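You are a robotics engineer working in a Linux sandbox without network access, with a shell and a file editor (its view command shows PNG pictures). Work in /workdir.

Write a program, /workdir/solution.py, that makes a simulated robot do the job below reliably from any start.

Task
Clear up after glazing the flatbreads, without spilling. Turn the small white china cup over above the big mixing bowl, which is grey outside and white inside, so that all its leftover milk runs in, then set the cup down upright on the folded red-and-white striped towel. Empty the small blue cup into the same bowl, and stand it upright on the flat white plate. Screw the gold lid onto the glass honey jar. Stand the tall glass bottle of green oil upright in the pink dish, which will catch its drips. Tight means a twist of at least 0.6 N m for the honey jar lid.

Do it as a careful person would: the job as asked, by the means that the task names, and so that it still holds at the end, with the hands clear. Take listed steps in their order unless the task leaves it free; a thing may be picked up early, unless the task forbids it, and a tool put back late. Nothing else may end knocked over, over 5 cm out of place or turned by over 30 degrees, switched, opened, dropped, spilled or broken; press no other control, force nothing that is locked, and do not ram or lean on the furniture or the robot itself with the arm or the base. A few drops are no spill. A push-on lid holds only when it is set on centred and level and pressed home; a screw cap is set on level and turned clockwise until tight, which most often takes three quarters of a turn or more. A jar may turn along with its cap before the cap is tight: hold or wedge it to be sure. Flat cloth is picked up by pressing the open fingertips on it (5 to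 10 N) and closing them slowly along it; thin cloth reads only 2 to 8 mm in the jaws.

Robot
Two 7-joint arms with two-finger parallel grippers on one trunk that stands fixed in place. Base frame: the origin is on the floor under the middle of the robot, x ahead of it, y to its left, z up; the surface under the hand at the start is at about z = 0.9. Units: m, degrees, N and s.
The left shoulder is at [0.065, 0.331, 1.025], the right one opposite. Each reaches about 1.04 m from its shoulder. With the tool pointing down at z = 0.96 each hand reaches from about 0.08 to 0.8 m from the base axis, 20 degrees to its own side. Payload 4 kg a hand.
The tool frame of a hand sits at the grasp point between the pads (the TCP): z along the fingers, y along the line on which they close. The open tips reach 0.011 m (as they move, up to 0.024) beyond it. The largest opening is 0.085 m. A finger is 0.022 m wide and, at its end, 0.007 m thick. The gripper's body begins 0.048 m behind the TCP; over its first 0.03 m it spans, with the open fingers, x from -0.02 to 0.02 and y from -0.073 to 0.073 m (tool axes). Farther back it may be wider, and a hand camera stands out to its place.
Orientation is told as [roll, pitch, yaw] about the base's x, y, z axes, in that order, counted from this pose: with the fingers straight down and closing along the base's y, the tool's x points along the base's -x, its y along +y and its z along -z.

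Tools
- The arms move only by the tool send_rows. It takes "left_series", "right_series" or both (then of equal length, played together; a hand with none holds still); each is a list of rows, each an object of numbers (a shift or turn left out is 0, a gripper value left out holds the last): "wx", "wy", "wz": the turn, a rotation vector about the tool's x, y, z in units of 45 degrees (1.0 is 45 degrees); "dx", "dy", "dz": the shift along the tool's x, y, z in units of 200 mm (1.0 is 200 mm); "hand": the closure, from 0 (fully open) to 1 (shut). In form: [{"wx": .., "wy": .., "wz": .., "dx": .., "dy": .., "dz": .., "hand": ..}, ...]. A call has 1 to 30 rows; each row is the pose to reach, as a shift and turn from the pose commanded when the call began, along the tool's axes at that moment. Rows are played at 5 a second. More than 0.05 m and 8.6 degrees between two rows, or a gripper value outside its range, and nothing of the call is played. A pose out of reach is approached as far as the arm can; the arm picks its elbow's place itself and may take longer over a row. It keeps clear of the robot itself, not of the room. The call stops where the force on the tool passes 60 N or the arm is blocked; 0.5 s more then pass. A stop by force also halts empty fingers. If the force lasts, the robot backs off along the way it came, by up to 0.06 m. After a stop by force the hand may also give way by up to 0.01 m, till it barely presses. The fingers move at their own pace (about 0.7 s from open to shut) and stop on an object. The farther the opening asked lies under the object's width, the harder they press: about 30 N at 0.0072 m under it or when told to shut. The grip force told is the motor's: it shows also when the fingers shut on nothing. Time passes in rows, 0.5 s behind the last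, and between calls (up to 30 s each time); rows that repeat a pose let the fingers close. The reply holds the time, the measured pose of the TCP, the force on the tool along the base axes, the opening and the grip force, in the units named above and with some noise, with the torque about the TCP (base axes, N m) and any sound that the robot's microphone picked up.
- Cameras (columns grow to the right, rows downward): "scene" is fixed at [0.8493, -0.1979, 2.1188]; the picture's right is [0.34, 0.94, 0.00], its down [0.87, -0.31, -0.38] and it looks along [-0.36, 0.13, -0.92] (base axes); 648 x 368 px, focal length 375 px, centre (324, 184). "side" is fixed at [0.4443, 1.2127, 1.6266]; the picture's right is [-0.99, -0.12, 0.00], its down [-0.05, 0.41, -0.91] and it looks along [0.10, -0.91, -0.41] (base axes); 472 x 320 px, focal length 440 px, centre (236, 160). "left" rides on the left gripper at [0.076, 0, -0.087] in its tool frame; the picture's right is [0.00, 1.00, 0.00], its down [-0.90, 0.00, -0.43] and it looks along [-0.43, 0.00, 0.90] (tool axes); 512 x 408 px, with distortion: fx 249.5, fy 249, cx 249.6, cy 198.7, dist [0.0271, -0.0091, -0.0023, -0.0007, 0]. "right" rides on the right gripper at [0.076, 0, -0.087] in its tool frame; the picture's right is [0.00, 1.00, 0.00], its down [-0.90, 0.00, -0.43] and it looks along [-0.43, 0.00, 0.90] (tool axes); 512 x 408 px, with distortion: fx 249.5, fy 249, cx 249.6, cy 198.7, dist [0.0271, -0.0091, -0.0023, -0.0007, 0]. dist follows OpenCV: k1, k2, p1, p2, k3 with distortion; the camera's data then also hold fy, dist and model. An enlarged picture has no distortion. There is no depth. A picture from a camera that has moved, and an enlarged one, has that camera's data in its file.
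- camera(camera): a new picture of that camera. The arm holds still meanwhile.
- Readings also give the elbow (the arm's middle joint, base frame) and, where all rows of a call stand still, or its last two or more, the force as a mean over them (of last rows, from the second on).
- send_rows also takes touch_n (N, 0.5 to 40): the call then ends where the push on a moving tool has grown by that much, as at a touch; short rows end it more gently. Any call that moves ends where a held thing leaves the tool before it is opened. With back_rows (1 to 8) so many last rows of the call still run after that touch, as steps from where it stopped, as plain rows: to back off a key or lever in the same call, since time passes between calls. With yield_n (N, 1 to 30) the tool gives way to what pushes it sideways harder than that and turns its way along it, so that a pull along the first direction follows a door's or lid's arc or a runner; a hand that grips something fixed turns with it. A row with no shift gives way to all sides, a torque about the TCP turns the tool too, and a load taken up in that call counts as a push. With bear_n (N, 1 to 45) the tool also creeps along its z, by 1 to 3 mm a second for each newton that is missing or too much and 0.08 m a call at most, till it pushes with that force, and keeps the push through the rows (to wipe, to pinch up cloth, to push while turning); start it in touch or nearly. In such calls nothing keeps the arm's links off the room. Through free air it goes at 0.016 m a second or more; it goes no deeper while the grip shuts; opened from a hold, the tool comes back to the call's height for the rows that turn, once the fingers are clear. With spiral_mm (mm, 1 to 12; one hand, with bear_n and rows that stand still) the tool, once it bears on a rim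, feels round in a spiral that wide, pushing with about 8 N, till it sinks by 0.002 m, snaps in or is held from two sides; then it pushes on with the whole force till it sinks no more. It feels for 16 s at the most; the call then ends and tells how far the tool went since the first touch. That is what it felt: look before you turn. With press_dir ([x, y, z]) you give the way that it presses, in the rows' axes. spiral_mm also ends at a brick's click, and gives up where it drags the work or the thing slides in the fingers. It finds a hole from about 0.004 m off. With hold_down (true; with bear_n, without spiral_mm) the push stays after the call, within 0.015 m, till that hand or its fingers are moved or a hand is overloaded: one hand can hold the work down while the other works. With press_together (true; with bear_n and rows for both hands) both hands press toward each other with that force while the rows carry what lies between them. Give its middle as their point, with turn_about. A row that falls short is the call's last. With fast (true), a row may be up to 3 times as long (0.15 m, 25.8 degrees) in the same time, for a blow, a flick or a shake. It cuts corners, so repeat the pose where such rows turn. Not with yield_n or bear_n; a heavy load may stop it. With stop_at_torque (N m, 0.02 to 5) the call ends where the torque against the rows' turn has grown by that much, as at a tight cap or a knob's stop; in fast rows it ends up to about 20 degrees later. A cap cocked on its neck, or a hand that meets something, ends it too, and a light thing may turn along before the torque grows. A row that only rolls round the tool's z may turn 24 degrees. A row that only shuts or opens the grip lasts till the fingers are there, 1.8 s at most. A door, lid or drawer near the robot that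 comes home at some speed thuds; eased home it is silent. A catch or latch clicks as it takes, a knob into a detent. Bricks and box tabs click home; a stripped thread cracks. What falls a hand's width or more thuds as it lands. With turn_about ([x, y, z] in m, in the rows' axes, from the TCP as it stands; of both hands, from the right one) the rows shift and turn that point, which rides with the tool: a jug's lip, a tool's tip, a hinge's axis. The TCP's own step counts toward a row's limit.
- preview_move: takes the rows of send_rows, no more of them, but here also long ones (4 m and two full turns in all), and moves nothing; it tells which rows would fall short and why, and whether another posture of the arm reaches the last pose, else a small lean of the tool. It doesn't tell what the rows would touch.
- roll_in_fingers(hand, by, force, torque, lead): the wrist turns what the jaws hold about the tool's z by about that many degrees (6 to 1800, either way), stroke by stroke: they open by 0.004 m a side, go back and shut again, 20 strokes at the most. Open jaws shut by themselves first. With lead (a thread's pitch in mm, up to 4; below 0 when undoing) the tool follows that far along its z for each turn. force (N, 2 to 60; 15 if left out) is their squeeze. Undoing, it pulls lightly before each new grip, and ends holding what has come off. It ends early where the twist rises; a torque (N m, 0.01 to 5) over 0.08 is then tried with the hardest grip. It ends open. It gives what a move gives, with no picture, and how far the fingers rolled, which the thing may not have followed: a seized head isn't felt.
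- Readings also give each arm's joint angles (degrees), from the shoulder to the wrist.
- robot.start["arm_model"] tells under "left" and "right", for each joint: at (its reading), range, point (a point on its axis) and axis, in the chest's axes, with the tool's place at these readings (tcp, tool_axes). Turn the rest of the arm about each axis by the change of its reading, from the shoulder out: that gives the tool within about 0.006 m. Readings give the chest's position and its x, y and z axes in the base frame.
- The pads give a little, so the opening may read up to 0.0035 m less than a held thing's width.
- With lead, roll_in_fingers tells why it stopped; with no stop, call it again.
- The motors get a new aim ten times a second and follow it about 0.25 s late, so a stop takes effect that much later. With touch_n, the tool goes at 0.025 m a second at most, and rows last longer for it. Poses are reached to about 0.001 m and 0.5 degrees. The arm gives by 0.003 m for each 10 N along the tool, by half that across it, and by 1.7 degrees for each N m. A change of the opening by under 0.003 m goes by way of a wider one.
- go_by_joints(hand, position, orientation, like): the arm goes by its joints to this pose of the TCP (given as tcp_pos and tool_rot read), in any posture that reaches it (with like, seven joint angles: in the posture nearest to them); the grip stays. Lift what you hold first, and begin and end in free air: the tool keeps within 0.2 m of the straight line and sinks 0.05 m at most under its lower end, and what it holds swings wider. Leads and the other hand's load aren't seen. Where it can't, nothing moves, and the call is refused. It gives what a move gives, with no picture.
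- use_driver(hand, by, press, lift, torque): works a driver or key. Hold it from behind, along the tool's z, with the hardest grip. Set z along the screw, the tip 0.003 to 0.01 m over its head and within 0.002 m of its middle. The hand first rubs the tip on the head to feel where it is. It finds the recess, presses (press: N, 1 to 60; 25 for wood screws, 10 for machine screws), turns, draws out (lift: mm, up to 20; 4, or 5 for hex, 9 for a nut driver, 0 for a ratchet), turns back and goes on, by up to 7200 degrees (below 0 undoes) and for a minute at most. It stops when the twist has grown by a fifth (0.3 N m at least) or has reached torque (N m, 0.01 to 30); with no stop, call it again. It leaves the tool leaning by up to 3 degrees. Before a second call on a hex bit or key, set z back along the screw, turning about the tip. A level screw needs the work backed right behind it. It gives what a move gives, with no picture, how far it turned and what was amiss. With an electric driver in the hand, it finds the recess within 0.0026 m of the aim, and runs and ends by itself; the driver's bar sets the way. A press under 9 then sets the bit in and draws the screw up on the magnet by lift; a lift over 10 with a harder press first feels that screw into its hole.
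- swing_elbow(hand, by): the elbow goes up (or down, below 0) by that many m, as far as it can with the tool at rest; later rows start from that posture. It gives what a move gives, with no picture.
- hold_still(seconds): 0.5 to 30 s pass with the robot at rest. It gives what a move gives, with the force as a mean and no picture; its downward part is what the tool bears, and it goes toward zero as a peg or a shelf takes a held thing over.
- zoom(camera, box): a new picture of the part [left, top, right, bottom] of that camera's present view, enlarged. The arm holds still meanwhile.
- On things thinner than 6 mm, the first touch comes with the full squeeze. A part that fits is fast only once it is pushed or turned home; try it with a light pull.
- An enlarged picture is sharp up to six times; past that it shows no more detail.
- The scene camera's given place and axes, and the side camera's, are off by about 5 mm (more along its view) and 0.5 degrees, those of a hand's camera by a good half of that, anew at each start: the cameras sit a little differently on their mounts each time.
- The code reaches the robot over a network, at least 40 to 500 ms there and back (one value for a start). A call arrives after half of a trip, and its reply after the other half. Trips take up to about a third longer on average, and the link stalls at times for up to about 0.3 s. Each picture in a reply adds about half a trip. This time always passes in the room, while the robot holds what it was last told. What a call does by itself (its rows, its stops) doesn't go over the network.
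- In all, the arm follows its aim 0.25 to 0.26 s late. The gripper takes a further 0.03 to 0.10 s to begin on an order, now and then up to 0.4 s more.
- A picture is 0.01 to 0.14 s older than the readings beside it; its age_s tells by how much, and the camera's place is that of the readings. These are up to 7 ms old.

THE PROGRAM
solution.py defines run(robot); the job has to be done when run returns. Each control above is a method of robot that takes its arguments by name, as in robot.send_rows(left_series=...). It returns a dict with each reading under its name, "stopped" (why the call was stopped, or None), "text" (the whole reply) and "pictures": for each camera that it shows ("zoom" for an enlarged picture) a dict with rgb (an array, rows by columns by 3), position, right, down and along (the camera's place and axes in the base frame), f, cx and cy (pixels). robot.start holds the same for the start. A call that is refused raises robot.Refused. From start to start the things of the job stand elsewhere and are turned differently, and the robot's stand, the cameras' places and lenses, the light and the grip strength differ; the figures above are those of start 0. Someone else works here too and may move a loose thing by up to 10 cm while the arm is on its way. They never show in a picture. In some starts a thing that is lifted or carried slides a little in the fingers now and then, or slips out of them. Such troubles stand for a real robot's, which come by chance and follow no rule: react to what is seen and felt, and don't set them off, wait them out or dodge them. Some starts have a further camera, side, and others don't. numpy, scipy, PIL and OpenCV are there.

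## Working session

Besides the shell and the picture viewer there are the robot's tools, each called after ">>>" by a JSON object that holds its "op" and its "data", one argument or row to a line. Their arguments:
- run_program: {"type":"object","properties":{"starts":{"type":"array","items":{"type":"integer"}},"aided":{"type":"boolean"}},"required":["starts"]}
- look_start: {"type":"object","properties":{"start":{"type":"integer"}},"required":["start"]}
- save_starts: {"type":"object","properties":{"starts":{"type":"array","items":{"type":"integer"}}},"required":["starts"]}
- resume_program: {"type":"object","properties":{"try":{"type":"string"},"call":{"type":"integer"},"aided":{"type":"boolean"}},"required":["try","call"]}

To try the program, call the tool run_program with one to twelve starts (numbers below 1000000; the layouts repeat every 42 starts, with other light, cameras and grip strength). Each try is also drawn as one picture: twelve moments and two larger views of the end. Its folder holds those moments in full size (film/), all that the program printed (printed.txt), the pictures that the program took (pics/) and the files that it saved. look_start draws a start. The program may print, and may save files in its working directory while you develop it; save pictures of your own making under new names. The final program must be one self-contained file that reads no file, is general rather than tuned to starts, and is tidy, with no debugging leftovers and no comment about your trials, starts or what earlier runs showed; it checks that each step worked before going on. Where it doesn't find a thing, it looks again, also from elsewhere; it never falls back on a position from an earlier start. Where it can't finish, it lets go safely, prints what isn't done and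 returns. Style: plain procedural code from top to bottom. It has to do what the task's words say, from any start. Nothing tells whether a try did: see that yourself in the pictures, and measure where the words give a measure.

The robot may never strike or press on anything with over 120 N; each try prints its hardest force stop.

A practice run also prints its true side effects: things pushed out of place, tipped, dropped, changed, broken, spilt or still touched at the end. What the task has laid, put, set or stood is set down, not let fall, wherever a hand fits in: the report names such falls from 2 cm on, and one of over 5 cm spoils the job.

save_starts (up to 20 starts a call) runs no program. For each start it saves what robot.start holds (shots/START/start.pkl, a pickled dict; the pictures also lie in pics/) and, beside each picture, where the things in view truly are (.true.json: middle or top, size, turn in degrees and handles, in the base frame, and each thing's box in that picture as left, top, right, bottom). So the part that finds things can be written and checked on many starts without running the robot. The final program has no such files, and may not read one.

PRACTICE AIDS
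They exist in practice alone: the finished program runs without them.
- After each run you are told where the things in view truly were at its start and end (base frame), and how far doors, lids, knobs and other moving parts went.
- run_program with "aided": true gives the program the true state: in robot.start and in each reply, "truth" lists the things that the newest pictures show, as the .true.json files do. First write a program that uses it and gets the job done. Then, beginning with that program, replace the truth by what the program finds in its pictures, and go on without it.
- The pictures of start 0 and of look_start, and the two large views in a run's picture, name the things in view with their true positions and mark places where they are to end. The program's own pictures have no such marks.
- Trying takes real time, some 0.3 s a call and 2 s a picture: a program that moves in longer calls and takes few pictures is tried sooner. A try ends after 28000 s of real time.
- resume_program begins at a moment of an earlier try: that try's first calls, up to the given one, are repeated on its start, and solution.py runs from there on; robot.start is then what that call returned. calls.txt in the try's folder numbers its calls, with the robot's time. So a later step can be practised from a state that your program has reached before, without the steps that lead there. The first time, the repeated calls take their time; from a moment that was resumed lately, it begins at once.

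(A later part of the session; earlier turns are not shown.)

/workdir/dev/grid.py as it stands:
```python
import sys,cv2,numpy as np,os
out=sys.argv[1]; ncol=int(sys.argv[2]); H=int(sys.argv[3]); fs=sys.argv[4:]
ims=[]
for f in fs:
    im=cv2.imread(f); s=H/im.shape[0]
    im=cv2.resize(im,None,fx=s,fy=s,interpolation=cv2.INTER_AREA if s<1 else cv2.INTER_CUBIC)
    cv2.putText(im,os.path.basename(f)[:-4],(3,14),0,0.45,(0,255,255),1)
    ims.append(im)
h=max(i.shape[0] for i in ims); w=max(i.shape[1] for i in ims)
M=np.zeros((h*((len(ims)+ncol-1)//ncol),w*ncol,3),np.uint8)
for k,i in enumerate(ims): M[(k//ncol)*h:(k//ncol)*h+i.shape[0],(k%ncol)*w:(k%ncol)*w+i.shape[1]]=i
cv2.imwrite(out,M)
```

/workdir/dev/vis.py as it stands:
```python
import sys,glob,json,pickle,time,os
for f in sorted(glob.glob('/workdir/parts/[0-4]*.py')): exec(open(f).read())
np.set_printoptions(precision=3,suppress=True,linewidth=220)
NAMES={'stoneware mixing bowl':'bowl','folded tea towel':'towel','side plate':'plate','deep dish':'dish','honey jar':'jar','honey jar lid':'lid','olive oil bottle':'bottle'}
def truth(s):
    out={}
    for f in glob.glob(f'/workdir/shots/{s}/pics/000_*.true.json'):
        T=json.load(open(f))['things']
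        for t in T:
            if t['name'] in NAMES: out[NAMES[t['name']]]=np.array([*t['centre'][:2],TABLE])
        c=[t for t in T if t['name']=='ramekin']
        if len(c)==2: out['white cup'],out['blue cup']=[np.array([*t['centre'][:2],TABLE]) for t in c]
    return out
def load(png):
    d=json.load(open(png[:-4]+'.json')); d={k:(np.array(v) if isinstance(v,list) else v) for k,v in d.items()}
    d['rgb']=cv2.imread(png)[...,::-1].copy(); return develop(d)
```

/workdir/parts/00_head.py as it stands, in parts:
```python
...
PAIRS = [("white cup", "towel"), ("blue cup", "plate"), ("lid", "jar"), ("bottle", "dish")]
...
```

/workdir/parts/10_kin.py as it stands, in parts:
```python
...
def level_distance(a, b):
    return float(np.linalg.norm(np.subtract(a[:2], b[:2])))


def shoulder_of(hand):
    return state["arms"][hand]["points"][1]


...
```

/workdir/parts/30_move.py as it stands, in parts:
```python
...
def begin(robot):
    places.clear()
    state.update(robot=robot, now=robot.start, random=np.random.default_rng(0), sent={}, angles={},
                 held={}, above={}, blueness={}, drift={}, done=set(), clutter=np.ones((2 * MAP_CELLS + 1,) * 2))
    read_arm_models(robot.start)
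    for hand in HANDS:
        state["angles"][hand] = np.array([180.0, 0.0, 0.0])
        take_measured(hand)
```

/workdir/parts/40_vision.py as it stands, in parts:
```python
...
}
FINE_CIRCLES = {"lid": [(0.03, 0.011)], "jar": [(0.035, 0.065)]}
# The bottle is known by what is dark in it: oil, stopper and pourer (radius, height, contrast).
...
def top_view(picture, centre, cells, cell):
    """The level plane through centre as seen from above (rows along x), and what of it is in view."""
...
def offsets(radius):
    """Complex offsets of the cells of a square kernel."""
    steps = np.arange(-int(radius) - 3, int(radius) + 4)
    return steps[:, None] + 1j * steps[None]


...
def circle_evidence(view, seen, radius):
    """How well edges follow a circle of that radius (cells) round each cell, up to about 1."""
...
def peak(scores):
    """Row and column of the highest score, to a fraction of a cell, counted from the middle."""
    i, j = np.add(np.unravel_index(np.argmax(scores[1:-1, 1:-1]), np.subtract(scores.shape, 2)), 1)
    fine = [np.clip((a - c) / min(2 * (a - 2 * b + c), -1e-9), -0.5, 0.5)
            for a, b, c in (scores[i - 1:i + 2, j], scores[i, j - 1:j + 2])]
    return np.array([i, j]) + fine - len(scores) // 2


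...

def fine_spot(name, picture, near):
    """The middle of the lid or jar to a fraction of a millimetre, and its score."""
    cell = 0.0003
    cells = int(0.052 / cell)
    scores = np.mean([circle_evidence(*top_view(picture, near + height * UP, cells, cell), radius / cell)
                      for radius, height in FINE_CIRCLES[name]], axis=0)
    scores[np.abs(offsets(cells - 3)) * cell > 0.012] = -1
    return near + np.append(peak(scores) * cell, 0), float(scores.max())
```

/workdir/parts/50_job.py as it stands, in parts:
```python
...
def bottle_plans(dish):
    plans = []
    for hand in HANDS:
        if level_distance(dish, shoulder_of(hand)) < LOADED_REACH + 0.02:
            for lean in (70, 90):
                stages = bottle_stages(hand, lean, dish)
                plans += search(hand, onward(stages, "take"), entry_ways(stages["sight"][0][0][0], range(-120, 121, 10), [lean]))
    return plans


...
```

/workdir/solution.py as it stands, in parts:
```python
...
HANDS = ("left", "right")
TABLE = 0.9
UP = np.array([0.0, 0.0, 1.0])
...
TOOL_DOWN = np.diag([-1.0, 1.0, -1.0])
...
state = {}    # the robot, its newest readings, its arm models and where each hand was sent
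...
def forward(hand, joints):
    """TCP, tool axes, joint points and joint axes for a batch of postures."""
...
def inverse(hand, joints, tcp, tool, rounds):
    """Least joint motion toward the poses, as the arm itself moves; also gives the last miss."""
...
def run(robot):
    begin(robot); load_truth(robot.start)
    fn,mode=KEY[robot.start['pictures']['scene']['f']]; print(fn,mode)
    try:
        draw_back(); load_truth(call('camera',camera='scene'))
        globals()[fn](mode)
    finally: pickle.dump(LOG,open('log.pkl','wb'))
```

```bash
cd /workdir; python3 - <<'E'
import re
p='parts/40_vision.py'; s=open(p).read()
s=s.replace('''FINE_CIRCLES = {"lid": [(0.03, 0.011)], "jar": [(0.035, 0.065)]}''','''FINE_CIRCLES = {"lid": [(0.0295, 0.012)], "jar": [(0.035, 0.066), (0.0216, 0.094)]}''')
old=s[s.index('def fine_spot'):]
new='''def fine_spot(name, picture, near):
    """The middle of the lid or jar to a fraction of a millimetre, and its score."""
    cell = 0.0003
    cells = int(0.052 / cell)
    views = [(top_view(picture, near + height * UP, cells, cell), radius / cell) for radius, height in FINE_CIRCLES[name]]
    scores = np.mean([np.max([circle_evidence(*view, scale * radius) for scale in np.linspace(0.96, 1.04, 11)], axis=0)
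                      for view, radius in views], axis=0)
    scores[np.abs(offsets(cells - 3)) * cell > 0.012] = -1
    return near + np.append(peak(scores) * cell, 0), float(scores.max())


'''
s=s.replace(old,new); open(p,'w').write(s)
E
cat > dev/t_fine2.py <<'E'
exec(open('dev/vis.py').read())
for s in (2,44,21):
    T=truth(s); zs=sorted(glob.glob(f'runs/011_start{s}/pics/*zoom.png'))
    for n,f in zip(('lid','jar'),zs):
        t=time.time(); pl,sc=fine_spot(n,load(f),T[n]); print(s,n,(pl-T[n])*1000,sc,time.time()-t)
E
python3 dev/t_fine2.py
cat > dev/fake.py <<'E'
# kinematic stand-in with crude contacts: python3 dev/fake.py solution.py START [seed for moving things]
import sys,glob,pickle,json,time,os
exec(open(sys.argv[1]).read())
NAMES={'stoneware mixing bowl':'bowl','folded tea towel':'towel','side plate':'plate','deep dish':'dish','honey jar':'jar','honey jar lid':'lid','olive oil bottle':'bottle'}
def truth(s):
    out={}
    for f in glob.glob(f'/workdir/shots/{s}/pics/000_*.true.json'):
        T=json.load(open(f))['things']
        for t in T:
            if t['name'] in NAMES: out[NAMES[t['name']]]=np.array([*t['centre'][:2],TABLE])
        c=[t for t in T if t['name']=='ramekin']
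        if len(c)==2: out['white cup'],out['blue cup']=[np.array([*t['centre'][:2],TABLE]) for t in c]
    return out
class Fake:
    class Refused(Exception): pass
    def __init__(s,n):
        s.start=pickle.load(open(f'/workdir/shots/{n}/start.pkl','rb'))
        s.W={}
        for m in (n+42,n-42,n):
            if os.path.exists(f'/workdir/shots/{m}'): s.W.update(truth(m))
        s.q={h:np.radians(s.start[h+'_joint angles']) for h in HANDS}; s.t=0; s.w={h:0.085 for h in HANDS}; s.held={}; s.turned=0; s.on=False; s.calls=0; s.pics=0; s.gbj=0
    def pose(s,h):
        p,R,_,_=forward(h,s.q[h][None]); return p[0],R[0]
    def rd(s,**extra):
        o={k:v for k,v in s.start.items() if k!='pictures'}; o['time']=round(s.t,1); s.calls+=1
        for h in s.q:
            p,R=s.pose(h); o[h+'_tcp_pos']=p.round(4).tolist(); o[h+'_tool_rot']=Rotation.from_matrix(R@TOOL_DOWN).as_euler('xyz',degrees=True).round(1).tolist(); o[h+'_joint angles']=np.degrees(s.q[h]).round(1).tolist()
            o[h+'_gripper_width']=s.w[h]; o[h+'_ft_torque']=[0,0,0]; o[h+'_contact_force']=[0,0,{'bottle':-16.3,'jar':-5}.get(s.held.get(h,[0])[0],0)]
        o.update(extra); return o
    def support(s,n):
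        p=s.W[n]
        for a,b in PAIRS:
            if a==n and level_distance(p,s.W[b])<(0.003 if n=='lid' else 0.04): return TABLE+{'towel':0.017,'plate':0.006,'dish':0.005,'jar':0.0885}[b]
        return TABLE
    def fingers(s,h,c):
        want=0.085*(1-c); p,R=s.pose(h)
        if h in s.held:
            if want>s.w[h]: s.held.pop(h); s.w[h]=want
            return
        s.w[h]=want
        if c<0.99: return
        for n,pl in s.W.items():
            d=level_distance(p,pl); z=p[2]-pl[2]
            w=(0.0088 if 'cup' in n and abs(d-0.04)<0.012 and z<0.055 else 0.0084 if n=='dish' and abs(d-0.071)<0.012 and z<0.05 else 0.059 if n=='lid' and d<0.01 and z<0.03 else
               0.068 if n=='jar' and d<0.015 and z<0.07 else 0.03 if n=='bottle' and d<0.015 and 0.3<z<0.36 else None)
            if w: s.w[h]=w; s.held[h]=(n,R.T@(pl-p)); return
    def send_rows(s,**k):
        for h in s.q:
            if h+'_series' not in k: continue
            p0,R0=s.pose(h); s.t+=0.6; lp,lR=p0,R0
            assert len(k[h+'_series'])<=30
            for i,r in enumerate(k[h+'_series']):
                s.t+=0.2
                p=p0+R0@[0.2*r.get(a,0) for a in('dx','dy','dz')]; R=R0@Rotation.from_rotvec([45*r.get(a,0) for a in('wx','wy','wz')],degrees=True).as_matrix()
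                dv=Rotation.from_matrix(lR.T@R).as_rotvec(degrees=True)
                if np.linalg.norm(p-lp)>0.0501 or np.linalg.norm(dv)>8.6: print('!!row too long',np.linalg.norm(p-lp),dv); raise s.Refused('long')
                lp,lR=p,R
                n=s.held.get(h,[None])[0]; stop=False
                if n and 'touch_n' in k:
                    foot=p+R@s.held[h][1]; sup=s.support(n) if not(n=='lid' and s.on) else TABLE+0.0857
                    if foot[2]<sup: p=p+(sup-foot[2])*UP; stop=True; s.on|=n=='lid'
                if n=='lid' and s.on and 'bear_n' in k:
                    s.turned+=dv[2]; p=p.copy(); p[2]=TABLE+0.1095-0.0028*min(s.turned,270)/270
                    stop='stop_at_torque' in k and s.turned>(272 if k['stop_at_torque']>0.5 else 262)
                q,e=inverse(h,s.q[h][None],p[None],R[None],8); s.q[h]=q[0]; rg=state['arms'][h]['range']
                if e[0]>0.002 or (q<rg[:,0]-0.02).any() or (q>rg[:,1]+0.02).any(): print('!!short',h,e,np.degrees(q).round())
                if n:
                    s.W[n]=p+R@s.held[h][1]
                    if n=='lid' and s.on: s.W['jar']=s.W['lid']-0.0857*UP
                elif 'touch_n' in k and s.w[h]<0.07 and p[2]<TABLE+0.04 and level_distance(p,s.W['dish'])<0.08:
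                    d=(s.W['dish']-p)*[1,1,0]; mv=d*(0.08/np.linalg.norm(d)-1); s.W['dish']=s.W['dish']+mv; s.W['bottle']=s.W['bottle']+mv
                if 'hand' in r: s.fingers(h,r['hand'])
                if stop: return s.rd(**{f'stopped in row {i} ({h} hand)':'as asked'})
        return s.rd()
    def go_by_joints(s,hand,position,orientation,like):
        d=0.7+np.abs(np.degrees(s.q[hand])-like).max()/21; s.t+=d; s.gbj+=d; s.q[hand]=np.radians(like); return s.rd()
    def camera(s,**k): s.pics+=1; return {'pictures':{k['camera']:s.start['pictures'][k['camera']]}}
    def hold_still(s,seconds): s.t+=seconds; return s.rd()
    def zoom(s,**k): s.pics+=1; return {'pictures':{'zoom':s.start['pictures']['scene']}}
def spot(name,picture,near,reach,taken=()):
    p=R.W[name]; return np.array([*p[:2],near[2]]),(0.9 if level_distance(p,near)<reach else 0)
def fine_spot(name,picture,near): return spot(name,picture,near,0.012)
def enlarge(camera,picture,*a): R.pics+=1; return picture
def blueness(picture,place): return 0.1*(level_distance(place,R.W['blue cup'])<0.01)
_enter=enter
def enter(plans,name,partner=False):
    p=_enter(plans,name,partner); LOG.append('%s:%s%d'%(name[:5],p['hand'][0],p['cost'])); return p
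if __name__=='__main__':
    np.set_printoptions(precision=3,suppress=True,linewidth=200)
    for n in sys.argv[2].split(','):
        LOG=[]; t=time.process_time(); R=Fake(int(n)); print('start',n); run(R); print('   cpu %.0f sim %.0f (joints %.0f) calls %d pics %d'%(time.process_time()-t,R.t,R.gbj,R.calls,R.pics),*LOG,flush=True)
E
cat > build.sh <<'E'
#!/bin/bash
cd /workdir; cat parts/00* parts/10* parts/20* parts/30* parts/40* parts/45* parts/50* > built.py
if [ "$1" = aid ]; then cat built.py dev/aid.py > solution.py; elif [ "$1" = plain ]; then cp built.py solution.py; fi
E
chmod +x build.sh; ./build.sh; OMP_NUM_THREADS=1 timeout 500 python3 dev/fake.py built.py 1
```

```text
2 lid [0.81  1.459 0.   ] 0.9874047040939331 0.3121349811553955
2 jar [-0.317  1.329  0.   ] 0.9829385280609131 0.5134751796722412
44 lid [-0.463 -0.092  0.   ] 0.9825702905654907 0.26502490043640137
44 jar [-0.686 -0.225  0.   ] 0.9827208518981934 0.5137560367584229
21 lid [ 1.145 -1.057  0.   ] 0.9747570753097534 0.2692749500274658
21 jar [ 1.021 -1.59   0.   ] 0.9787344932556152 0.5263543128967285
start 1
All done.
   cpu 7 sim 250 (joints 81) calls 97 pics 51 white:l236 blue :l227 lid:r84 jar:l24 bottl:l29<string>:453: UserWarning: Gimbal lock detected. Setting third angle to zero since it is not possible to uniquely determine all angles.
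<string>:335: UserWarning: Gimbal lock detected. Setting third angle to zero since it is not possible to uniquely determine all angles.
```

```bash
cd /workdir; sed -i 's/for lean in (70, 90):/for lean in (70, 86):/' parts/50_job.py; ./build.sh; export OMP_NUM_THREADS=1 OPENBLAS_NUM_THREADS=1; (timeout 570 python3 dev/fake.py built.py $(seq -s, 0 2 41) > /tmp/f0.txt 2>&1 &  timeout 570 python3 dev/fake.py built.py $(seq -s, 1 2 41) > /tmp/f1.txt 2>&1; wait); cat /tmp/f0.txt /tmp/f1.txt | cut -c1-220 | awk '/^start/{printf "%s ", $0; next} /^All done/{printf "OK"; next} {print}'
```

```text
start 0 OK   cpu 7 sim 254 (joints 87) calls 97 pics 51 white:r241 blue :r232 lid:r69 jar:l22 bottl:l27
start 2 OK   cpu 7 sim 245 (joints 83) calls 93 pics 51 white:l224 blue :l228 lid:r68 jar:l23 bottl:l25
start 4 OK   cpu 6 sim 252 (joints 91) calls 99 pics 51 white:l230 blue :r255 lid:r63 jar:l33 bottl:l34
start 6 OK   cpu 7 sim 242 (joints 87) calls 92 pics 51 white:l234 blue :l223 lid:r55 jar:l27 bottl:l49
start 8 Trying to stand the oil bottle in the dish: the dish is too far for the bottle, and there is no room to draw it near.
Trying to stand the oil bottle in the dish: the dish is too far for the bottle, and there is no room to draw it near.
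Trying to stand the oil bottle in the dish: the dish is too far for the bottle, and there is no room to draw it near.
Trying to stand the oil bottle in the dish: the dish is too far for the bottle, and there is no room to draw it near.
Not done: stand the oil bottle in the dish.
   cpu 7 sim 212 (joints 69) calls 80 pics 54 white:r243 blue :r236 lid:r56 jar:l21
start 10 OK   cpu 8 sim 249 (joints 84) calls 96 pics 51 white:r236 blue :l227 lid:r59 jar:l20 bottl:l52
start 12 OK   cpu 8 sim 255 (joints 93) calls 94 pics 51 white:r246 blue :l233 lid:r105 jar:l61 bottl:l45
start 14 OK   cpu 8 sim 251 (joints 90) calls 91 pics 51 white:l235 blue :r236 lid:r56 jar:l23 bottl:l32
start 16 OK   cpu 7 sim 252 (joints 85) calls 96 pics 51 white:r243 blue :r230 lid:r58 jar:l21 bottl:l57
start 18 OK   cpu 8 sim 243 (joints 75) calls 95 pics 51 white:l236 blue :r231 lid:r66 jar:l21 bottl:l26
start 20 OK   cpu 8 sim 260 (joints 92) calls 96 pics 51 white:l247 blue :r232 lid:r63 jar:l20 bottl:l40
start 22 OK   cpu 7 sim 244 (joints 85) calls 89 pics 51 white:l235 blue :l229 lid:r61 jar:l20 bottl:l43
start 24 OK   cpu 7 sim 248 (joints 84) calls 94 pics 51 white:l234 blue :l233 lid:r61 jar:l22 bottl:l28
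start 26 OK   cpu 8 sim 287 (joints 111) calls 112 pics 62 white:l235 blue :l223 lid:r58 jar:l21 dish:l18 bottl:l35 dish:l16
start 28 Trying to have the dish in its place: the dish is not back in its place.
Trying to have the dish in its place: no clear way to the dish.
Trying to have the dish in its place: no clear way to the dish.
Trying to have the dish in its place: no clear way to the dish.
Not done: have the dish in its place.
   cpu 8 sim 270 (joints 99) calls 98 pics 67 white:l232 blue :l233 lid:r63 jar:l21 bottl:l28 dish:l18
start 30 OK   cpu 9 sim 285 (joints 98) calls 114 pics 62 white:r239 blue :r262 lid:r61 jar:l20 dish:l28 bottl:l35 dish:l15
start 32 OK   cpu 8 sim 263 (joints 93) calls 104 pics 58 white:l225 blue :l225 lid:r58 jar:l21 bottl:l34 dish:l16
start 34 Trying to have the dish in its place: the dish is not back in its place.
OK   cpu 9 sim 308 (joints 114) calls 112 pics 67 white:l235 blue :l229 lid:r89 jar:l68 bottl:l25 dish:l24 dish:l22
start 36 OK   cpu 9 sim 292 (joints 109) calls 112 pics 62 white:r243 blue :r228 lid:r61 jar:l20 dish:l15 bottl:l45 dish:l27
start 38 OK   cpu 8 sim 267 (joints 93) calls 98 pics 58 white:l237 blue :l231 lid:r62 jar:l22 bottl:l32 dish:l17
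start 40 Trying to stand the oil bottle in the dish: the dish is too far for the bottle, and there is no room to draw it near.
Trying to stand the oil bottle in the dish: the dish is too far for the bottle, and there is no room to draw it near.
Trying to stand the oil bottle in the dish: the dish is too far for the bottle, and there is no room to draw it near.
Trying to stand the oil bottle in the dish: the dish is too far for the bottle, and there is no room to draw it near.
Trying to have the dish in its place: no clear way to the dish.
Trying to have the dish in its place: no clear way to the dish.
Trying to have the dish in its place: no clear way to the dish.
Trying to have the dish in its place: no clear way to the dish.
Not done: stand the oil bottle in the dish; have the dish in its place.
   cpu 7 sim 202 (joints 64) calls 80 pics 66 white:l232 blue :r229 lid:r58 jar:l22
start 1 OK   cpu 7 sim 249 (joints 80) calls 97 pics 51 white:l236 blue :l227 lid:r84 jar:l24 bottl:l29
start 3 OK   cpu 7 sim 249 (joints 91) calls 93 pics 51 white:r249 blue :r244 lid:r62 jar:l29 bottl:l33
start 5 OK   cpu 7 sim 243 (joints 81) calls 92 pics 51 white:r239 blue :l229 lid:r60 jar:l21 bottl:l25
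start 7 OK   cpu 7 sim 243 (joints 86) calls 91 pics 51 white:l234 blue :l225 lid:r61 jar:l24 bottl:l34
start 9 OK   cpu 8 sim 252 (joints 88) calls 96 pics 51 white:r244 blue :r230 lid:r74 jar:l37 bottl:l37
start 11 Trying to have the dish in its place: the dish is not back in its place.
Trying to have the dish in its place: no clear way to the dish.
Trying to have the dish in its place: no clear way to the dish.
Trying to have the dish in its place: no clear way to the dish.
Not done: have the dish in its place.
   cpu 10 sim 313 (joints 124) calls 120 pics 71 white:r245 blue :l233 lid:r61 jar:l19 dish:l34 bottl:l39 dish:l19
start 13 Trying to have the dish in its place: the dish is not back in its place.
Trying to have the dish in its place: no clear way to the dish.
Trying to have the dish in its place: no clear way to the dish.
Trying to have the dish in its place: no clear way to the dish.
Not done: have the dish in its place.
   cpu 9 sim 296 (joints 108) calls 113 pics 73 white:l228 blue :l245 lid:r65 jar:l49 dish:l16 bottl:l35 dish:l21
start 15 Trying to have the dish in its place: the dish is not back in its place.
Trying to have the dish in its place: no clear way to the dish.
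Trying to have the dish in its place: no clear way to the dish.
Trying to have the dish in its place: no clear way to the dish.
Not done: have the dish in its place.
   cpu 8 sim 262 (joints 91) calls 99 pics 67 white:l232 blue :l230 lid:r60 jar:l21 bottl:l36 dish:l18
start 17 Trying to have the dish in its place: no clear way to the dish.
Trying to have the dish in its place: no clear way to the dish.
Trying to have the dish in its place: no clear way to the dish.
Trying to have the dish in its place: no clear way to the dish.
Not done: have the dish in its place.
   cpu 13 sim 284 (joints 95) calls 113 pics 67 white:r244 blue :r227 lid:r59 jar:l37 dish:l57 bottl:l38
start 19 OK   cpu 8 sim 299 (joints 109) calls 118 pics 62 white:r244 blue :r230 lid:r58 jar:l22 dish:l32 bottl:l34 dish:l23
start 21 Trying to have the dish in its place: the dish is not back in its place.
Trying to have the dish in its place: the dish is not back in its place.
Trying to have the dish in its place: no clear way to the dish.
Trying to have the dish in its place: no clear way to the dish.
Not done: have the dish in its place.
   cpu 8 sim 298 (joints 109) calls 111 pics 73 white:l229 blue :l229 lid:r65 jar:l25 bottl:l25 dish:l23 dish:l20
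start 23 Trying to have the dish in its place: the dish is not back in its place.
Trying to have the dish in its place: no clear way to the dish.
Trying to have the dish in its place: no clear way to the dish.
Trying to have the dish in its place: no clear way to the dish.
Not done: have the dish in its place.
   cpu 8 sim 291 (joints 105) calls 114 pics 71 white:l238 blue :l225 lid:r60 jar:l20 dish:l20 bottl:l37 dish:l19
start 25 Trying to have the dish in its place: the dish is not back in its place.
Trying to have the dish in its place: no clear way to the dish.
Trying to have the dish in its place: no clear way to the dish.
Trying to have the dish in its place: no clear way to the dish.
Not done: have the dish in its place.
   cpu 7 sim 275 (joints 93) calls 107 pics 67 white:r242 blue :r231 lid:r58 jar:l18 bottl:l37 dish:l19
start 27 Trying to have the dish in its place: no clear way to the dish.
Trying to have the dish in its place: no clear way to the dish.
Trying to have the dish in its place: no clear way to the dish.
Trying to have the dish in its place: no clear way to the dish.
Not done: have the dish in its place.
   cpu 12 sim 285 (joints 98) calls 109 pics 67 white:r232 blue :r232 lid:r59 jar:l41 dish:r41 bottl:r35
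start 29 Trying to have the dish in its place: the dish is not back in its place.
Trying to have the dish in its place: no clear way to the dish.
Trying to have the dish in its place: no clear way to the dish.
Trying to have the dish in its place: no clear way to the dish.
Not done: have the dish in its place.
   cpu 9 sim 299 (joints 115) calls 115 pics 71 white:l237 blue :r229 lid:r80 jar:l52 dish:l16 bottl:l40 dish:l18
start 31 OK   cpu 8 sim 269 (joints 97) calls 105 pics 58 white:l226 blue :l225 lid:r64 jar:l20 bottl:l37 dish:l18
start 33 Trying to have the dish in its place: the dish is not back in its place.
Trying to have the dish in its place: no clear way to the dish.
Trying to have the dish in its place: no clear way to the dish.
Trying to have the dish in its place: no clear way to the dish.
Not done: have the dish in its place.
   cpu 10 sim 296 (joints 106) calls 114 pics 71 white:l236 blue :l232 lid:r64 jar:l21 dish:l15 bottl:l39 dish:l18
start 35 OK   cpu 8 sim 303 (joints 116) calls 119 pics 62 white:r239 blue :r226 lid:r61 jar:l22 dish:l19 bottl:l35 dish:l27
start 37 Trying to have the dish in its place: the dish is not back in its place.
Trying to have the dish in its place: no clear way to the dish.
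Trying to have the dish in its place: no clear way to the dish.
Trying to have the dish in its place: no clear way to the dish.
Not done: have the dish in its place.
   cpu 8 sim 274 (joints 100) calls 100 pics 69 white:l236 blue :r228 lid:r61 jar:l22 bottl:l32 dish:l23
start 39 Trying to have the dish in its place: the dish is not back in its place.
Trying to have the dish in its place: no clear way to the dish.
Trying to have the dish in its place: no clear way to the dish.
Trying to have the dish in its place: no clear way to the dish.
Not done: have the dish in its place.
   cpu 9 sim 293 (joints 111) calls 113 pics 71 white:l236 blue :l229 lid:r56 jar:l21 dish:l24 bottl:l37 dish:l19
start 41 OK   cpu 7 sim 265 (joints 90) calls 104 pics 58 white:l226 blue :l238 lid:r65 jar:l23 bottl:l37 dish:l21
```

```bash
cd /workdir; sed -i 's/^    places.clear()$/    places.clear()\n    state.clear()/' parts/30_move.py; ./build.sh; export OMP_NUM_THREADS=1 OPENBLAS_NUM_THREADS=1
cat > dev/all.sh <<'E'
#!/bin/bash
cd /workdir; export OMP_NUM_THREADS=1 OPENBLAS_NUM_THREADS=1
A=$(echo $1 | tr ',' '\n' | awk 'NR%2==1' | paste -sd,); B=$(echo $1 | tr ',' '\n' | awk 'NR%2==0' | paste -sd,)
timeout 570 python3 dev/fake.py built.py $A $2 > /tmp/f0.txt 2>&1 &
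[ -n "$B" ] && timeout 570 python3 dev/fake.py built.py $B $2 > /tmp/f1.txt 2>&1 || : > /dev/null
wait
cat /tmp/f0.txt /tmp/f1.txt | cut -c1-200 | uniq | awk '/^start/{printf "%s ", $0; next} /^All done/{printf "OK"; next} {print}'
E
chmod +x dev/all.sh; dev/all.sh 8,11,13,17,19,23,26,27,29,30,33,35,36,39,40,34
```

```text
start 8 Trying to stand the oil bottle in the dish: the dish is too far for the bottle, and there is no room to draw it near.
Not done: stand the oil bottle in the dish.
   cpu 8 sim 212 (joints 69) calls 80 pics 54 white:r243 blue :r236 lid:r56 jar:l21
start 13 OK   cpu 11 sim 289 (joints 108) calls 112 pics 62 white:l228 blue :l245 lid:r65 jar:l49 dish:l16 bottl:l35 dish:l16
start 19 Trying to have the dish in its place: the dish is not back in its place.
Trying to have the dish in its place: no clear way to the dish.
Not done: have the dish in its place.
   cpu 11 sim 293 (joints 106) calls 116 pics 71 white:r244 blue :r230 lid:r58 jar:l22 dish:l32 bottl:l34 dish:l20
start 26 OK   cpu 11 sim 287 (joints 111) calls 112 pics 62 white:l235 blue :l223 lid:r58 jar:l21 dish:l18 bottl:l35 dish:l16
start 29 OK   cpu 9 sim 297 (joints 115) calls 115 pics 62 white:l237 blue :r229 lid:r80 jar:l52 dish:l16 bottl:l40 dish:l16
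start 33 OK   cpu 10 sim 293 (joints 106) calls 114 pics 62 white:l236 blue :l232 lid:r64 jar:l21 dish:l15 bottl:l39 dish:l15
start 36 OK   cpu 10 sim 292 (joints 110) calls 114 pics 62 white:r243 blue :r228 lid:r61 jar:l20 dish:l15 bottl:l45 dish:l17
start 40 Trying to stand the oil bottle in the dish: the dish is too far for the bottle, and there is no room to draw it near.
Not done: stand the oil bottle in the dish.
   cpu 8 sim 202 (joints 64) calls 80 pics 54 white:l232 blue :r229 lid:r58 jar:l22
start 11 Trying to have the dish in its place: the dish is not back in its place.
Trying to have the dish in its place: no clear way to the dish.
Not done: have the dish in its place.
   cpu 13 sim 313 (joints 124) calls 120 pics 71 white:r245 blue :l233 lid:r61 jar:l19 dish:l34 bottl:l39 dish:l19
start 17 Trying to have the dish in its place: the dish is not back in its place.
Trying to have the dish in its place: no clear way to the dish.
Not done: have the dish in its place.
   cpu 16 sim 307 (joints 105) calls 122 pics 71 white:r244 blue :r227 lid:r59 jar:l37 dish:l57 bottl:l38 dish:l30
start 23 OK   cpu 10 sim 288 (joints 105) calls 113 pics 62 white:l238 blue :l225 lid:r60 jar:l20 dish:l20 bottl:l37 dish:l16
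start 27 Trying to have the dish in its place: the dish is not back in its place.
Trying to have the dish in its place: no clear way to the dish.
Not done: have the dish in its place.
   cpu 14 sim 312 (joints 111) calls 118 pics 71 white:r232 blue :r232 lid:r59 jar:l41 dish:r41 bottl:r35 dish:r33
start 30 OK   cpu 10 sim 287 (joints 99) calls 114 pics 62 white:r239 blue :r262 lid:r61 jar:l20 dish:l28 bottl:l35 dish:l16
start 35 Trying to have the dish in its place: the dish is not back in its place.
Trying to have the dish in its place: no clear way to the dish.
Not done: have the dish in its place.
   cpu 9 sim 294 (joints 110) calls 116 pics 71 white:r239 blue :r226 lid:r61 jar:l22 dish:l19 bottl:l35 dish:l17
start 39 Trying to have the dish in its place: the dish is not back in its place.
Trying to have the dish in its place: no clear way to the dish.
Not done: have the dish in its place.
   cpu 10 sim 293 (joints 111) calls 113 pics 71 white:l236 blue :l229 lid:r56 jar:l21 dish:l24 bottl:l37 dish:l19
start 34 OK   cpu 9 sim 245 (joints 89) calls 93 pics 51 white:l235 blue :l229 lid:r89 jar:l68 bottl:l25
```

```bash
cd /workdir; cat > dev/t_dish.py <<'E'
import sys; sys.argv=['x','built.py']; __name__='m'
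exec(open('dev/fake.py').read())
np.set_printoptions(precision=3,suppress=True,linewidth=200)
for n in range(42):
    R=Fake(n); begin(R); W=R.W
    d=level_distance(W['dish'],shoulder_of('left'))
    if d>0.83: print(n,'r %.3f'%d,'rR %.3f'%level_distance(W['dish'],shoulder_of('right')),'dish',W['dish'][:2],'bottle',W['bottle'][:2],'rb %.3f'%level_distance(W['bottle'],shoulder_of('left')),'d %.3f'%level_distance(W['dish'],W['bottle']),'plate',W['plate'][:2],'d %.3f'%level_distance(W['dish'],W['plate']),'sh',shoulder_of('left'))
E
python3 dev/t_dish.py; python3 dev/grid.py v/far.png 2 368 runs/012_start8/pics/005_scene.png runs/012_start11/pics/005_scene.png runs/012_start17/pics/005_scene.png runs/012_start27/pics/005_scene.png shots/40/pics/000_scene.png runs/012_start39/pics/005_scene.png
```

```text
6 r 0.846 rR 1.144 dish [0.902 0.451] bottle [0.639 0.459] rb 0.588 d 0.263 plate [0.764 0.226] d 0.264 sh [0.065 0.332 1.025]
8 r 0.928 rR 1.066 dish [0.982 0.204] bottle [0.771 0.252] rb 0.713 d 0.216 plate [0.884 0.01 ] d 0.217 sh [0.063 0.335 1.024]
10 r 0.848 rR 1.089 dish [0.911 0.347] bottle [0.589 0.5  ] rb 0.552 d 0.357 plate [0.87 0.13] d 0.221 sh [0.063 0.335 1.025]
11 r 0.953 rR 1.161 dish [1.016 0.328] bottle [0.604 0.335] rb 0.541 d 0.412 plate [0.873 0.11 ] d 0.261 sh [0.063 0.335 1.025]
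12 r 0.838 rR 1.060 dish [0.9   0.311] bottle [0.471 0.388] rb 0.412 d 0.436 plate [0.872 0.057] d 0.256 sh [0.062 0.335 1.025]
13 r 0.889 rR 1.022 dish [0.934 0.2  ] bottle [0.657 0.366] rb 0.603 d 0.323 plate [ 0.852 -0.05 ] d 0.263 sh [0.055 0.332 1.025]
15 r 0.836 rR 1.077 dish [0.899 0.343] bottle [0.706 0.318] rb 0.644 d 0.195 plate [0.82  0.122] d 0.235 sh [0.063 0.335 1.025]
16 r 0.852 rR 0.977 dish [0.894 0.179] bottle [0.619 0.318] rb 0.564 d 0.308 plate [ 0.884 -0.131] d 0.310 sh [0.055 0.328 1.025]
17 r 0.973 rR 1.038 dish [1.007 0.082] bottle [0.603 0.138] rb 0.571 d 0.408 plate [ 0.76  -0.192] d 0.369 sh [0.065 0.329 1.025]
19 r 0.906 rR 1.067 dish [0.964 0.238] bottle [0.663 0.261] rb 0.604 d 0.302 plate [0.82  0.013] d 0.267 sh [0.063 0.335 1.025]
23 r 0.878 rR 1.074 dish [0.94  0.294] bottle [0.623 0.319] rb 0.560 d 0.318 plate [0.855 0.06 ] d 0.249 sh [0.063 0.334 1.025]
26 r 0.880 rR 1.093 dish [0.935 0.323] bottle [0.663 0.419] rb 0.614 d 0.288 plate [0.866 0.11 ] d 0.224 sh [0.055 0.333 1.025]
27 r 1.021 rR 0.996 dish [ 1.009 -0.035] bottle [0.536 0.03 ] rb 0.566 d 0.477 plate [ 0.745 -0.203] d 0.313 sh [0.055 0.328 1.025]
29 r 0.891 rR 1.096 dish [0.953 0.306] bottle [0.552 0.282] rb 0.493 d 0.402 plate [0.82  0.075] d 0.267 sh [0.062 0.335 1.025]
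30 r 0.883 rR 1.096 dish [0.945 0.315] bottle [0.69  0.225] rb 0.637 d 0.270 plate [0.861 0.11 ] d 0.222 sh [0.063 0.335 1.025]
33 r 0.883 rR 1.096 dish [0.945 0.314] bottle [0.632 0.432] rb 0.578 d 0.335 plate [0.882 0.09 ] d 0.233 sh [0.063 0.335 1.025]
35 r 0.928 rR 1.075 dish [0.978 0.227] bottle [0.592 0.176] rb 0.558 d 0.389 plate [0.888 0.01 ] d 0.235 sh [0.055 0.328 1.025]
36 r 0.862 rR 1.091 dish [0.925 0.334] bottle [0.472 0.404] rb 0.415 d 0.458 plate [0.782 0.11 ] d 0.266 sh [0.063 0.335 1.025]
39 r 0.966 rR 1.164 dish [1.021 0.325] bottle [0.642 0.445] rb 0.597 d 0.398 plate [0.85 0.11] d 0.275 sh [0.055 0.333 1.025]
40 r 0.939 rR 1.084 dish [0.989 0.228] bottle [0.755 0.218] rb 0.709 d 0.234 plate [0.881 0.01 ] d 0.243 sh [0.055 0.332 1.025]
41 r 0.838 rR 1.026 dish [0.891 0.27 ] bottle [0.681 0.322] rb 0.626 d 0.216 plate [0.891 0.06 ] d 0.210 sh [0.055 0.328 1.025][ WARN:0@0.013] global loadsave.cpp:275 findDecoder imread_('runs/012_start8/pics/005_scene.png'): can't open/read file: check file path/integrity
Traceback (most recent call last):
  File "/workdir/dev/grid.py", line 5, in <module>
    im=cv2.imread(f); s=H/im.shape[0]
                          ^^^^^^^^
AttributeError: 'NoneType' object has no attribute 'shape'
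```

View /workdir/v/far.png

```text
The path /workdir/v/far.png does not exist. Please provide a valid path.
```

```bash
cd /workdir; f(){ ls runs/012_start$1/pics/*scene.png | sed -n 2p; }; python3 dev/grid.py v/far.png 2 368 $(f 8) $(f 11) $(f 17) $(f 27) shots/40/pics/000_scene.png $(f 39)
```

```text
(no output)
```

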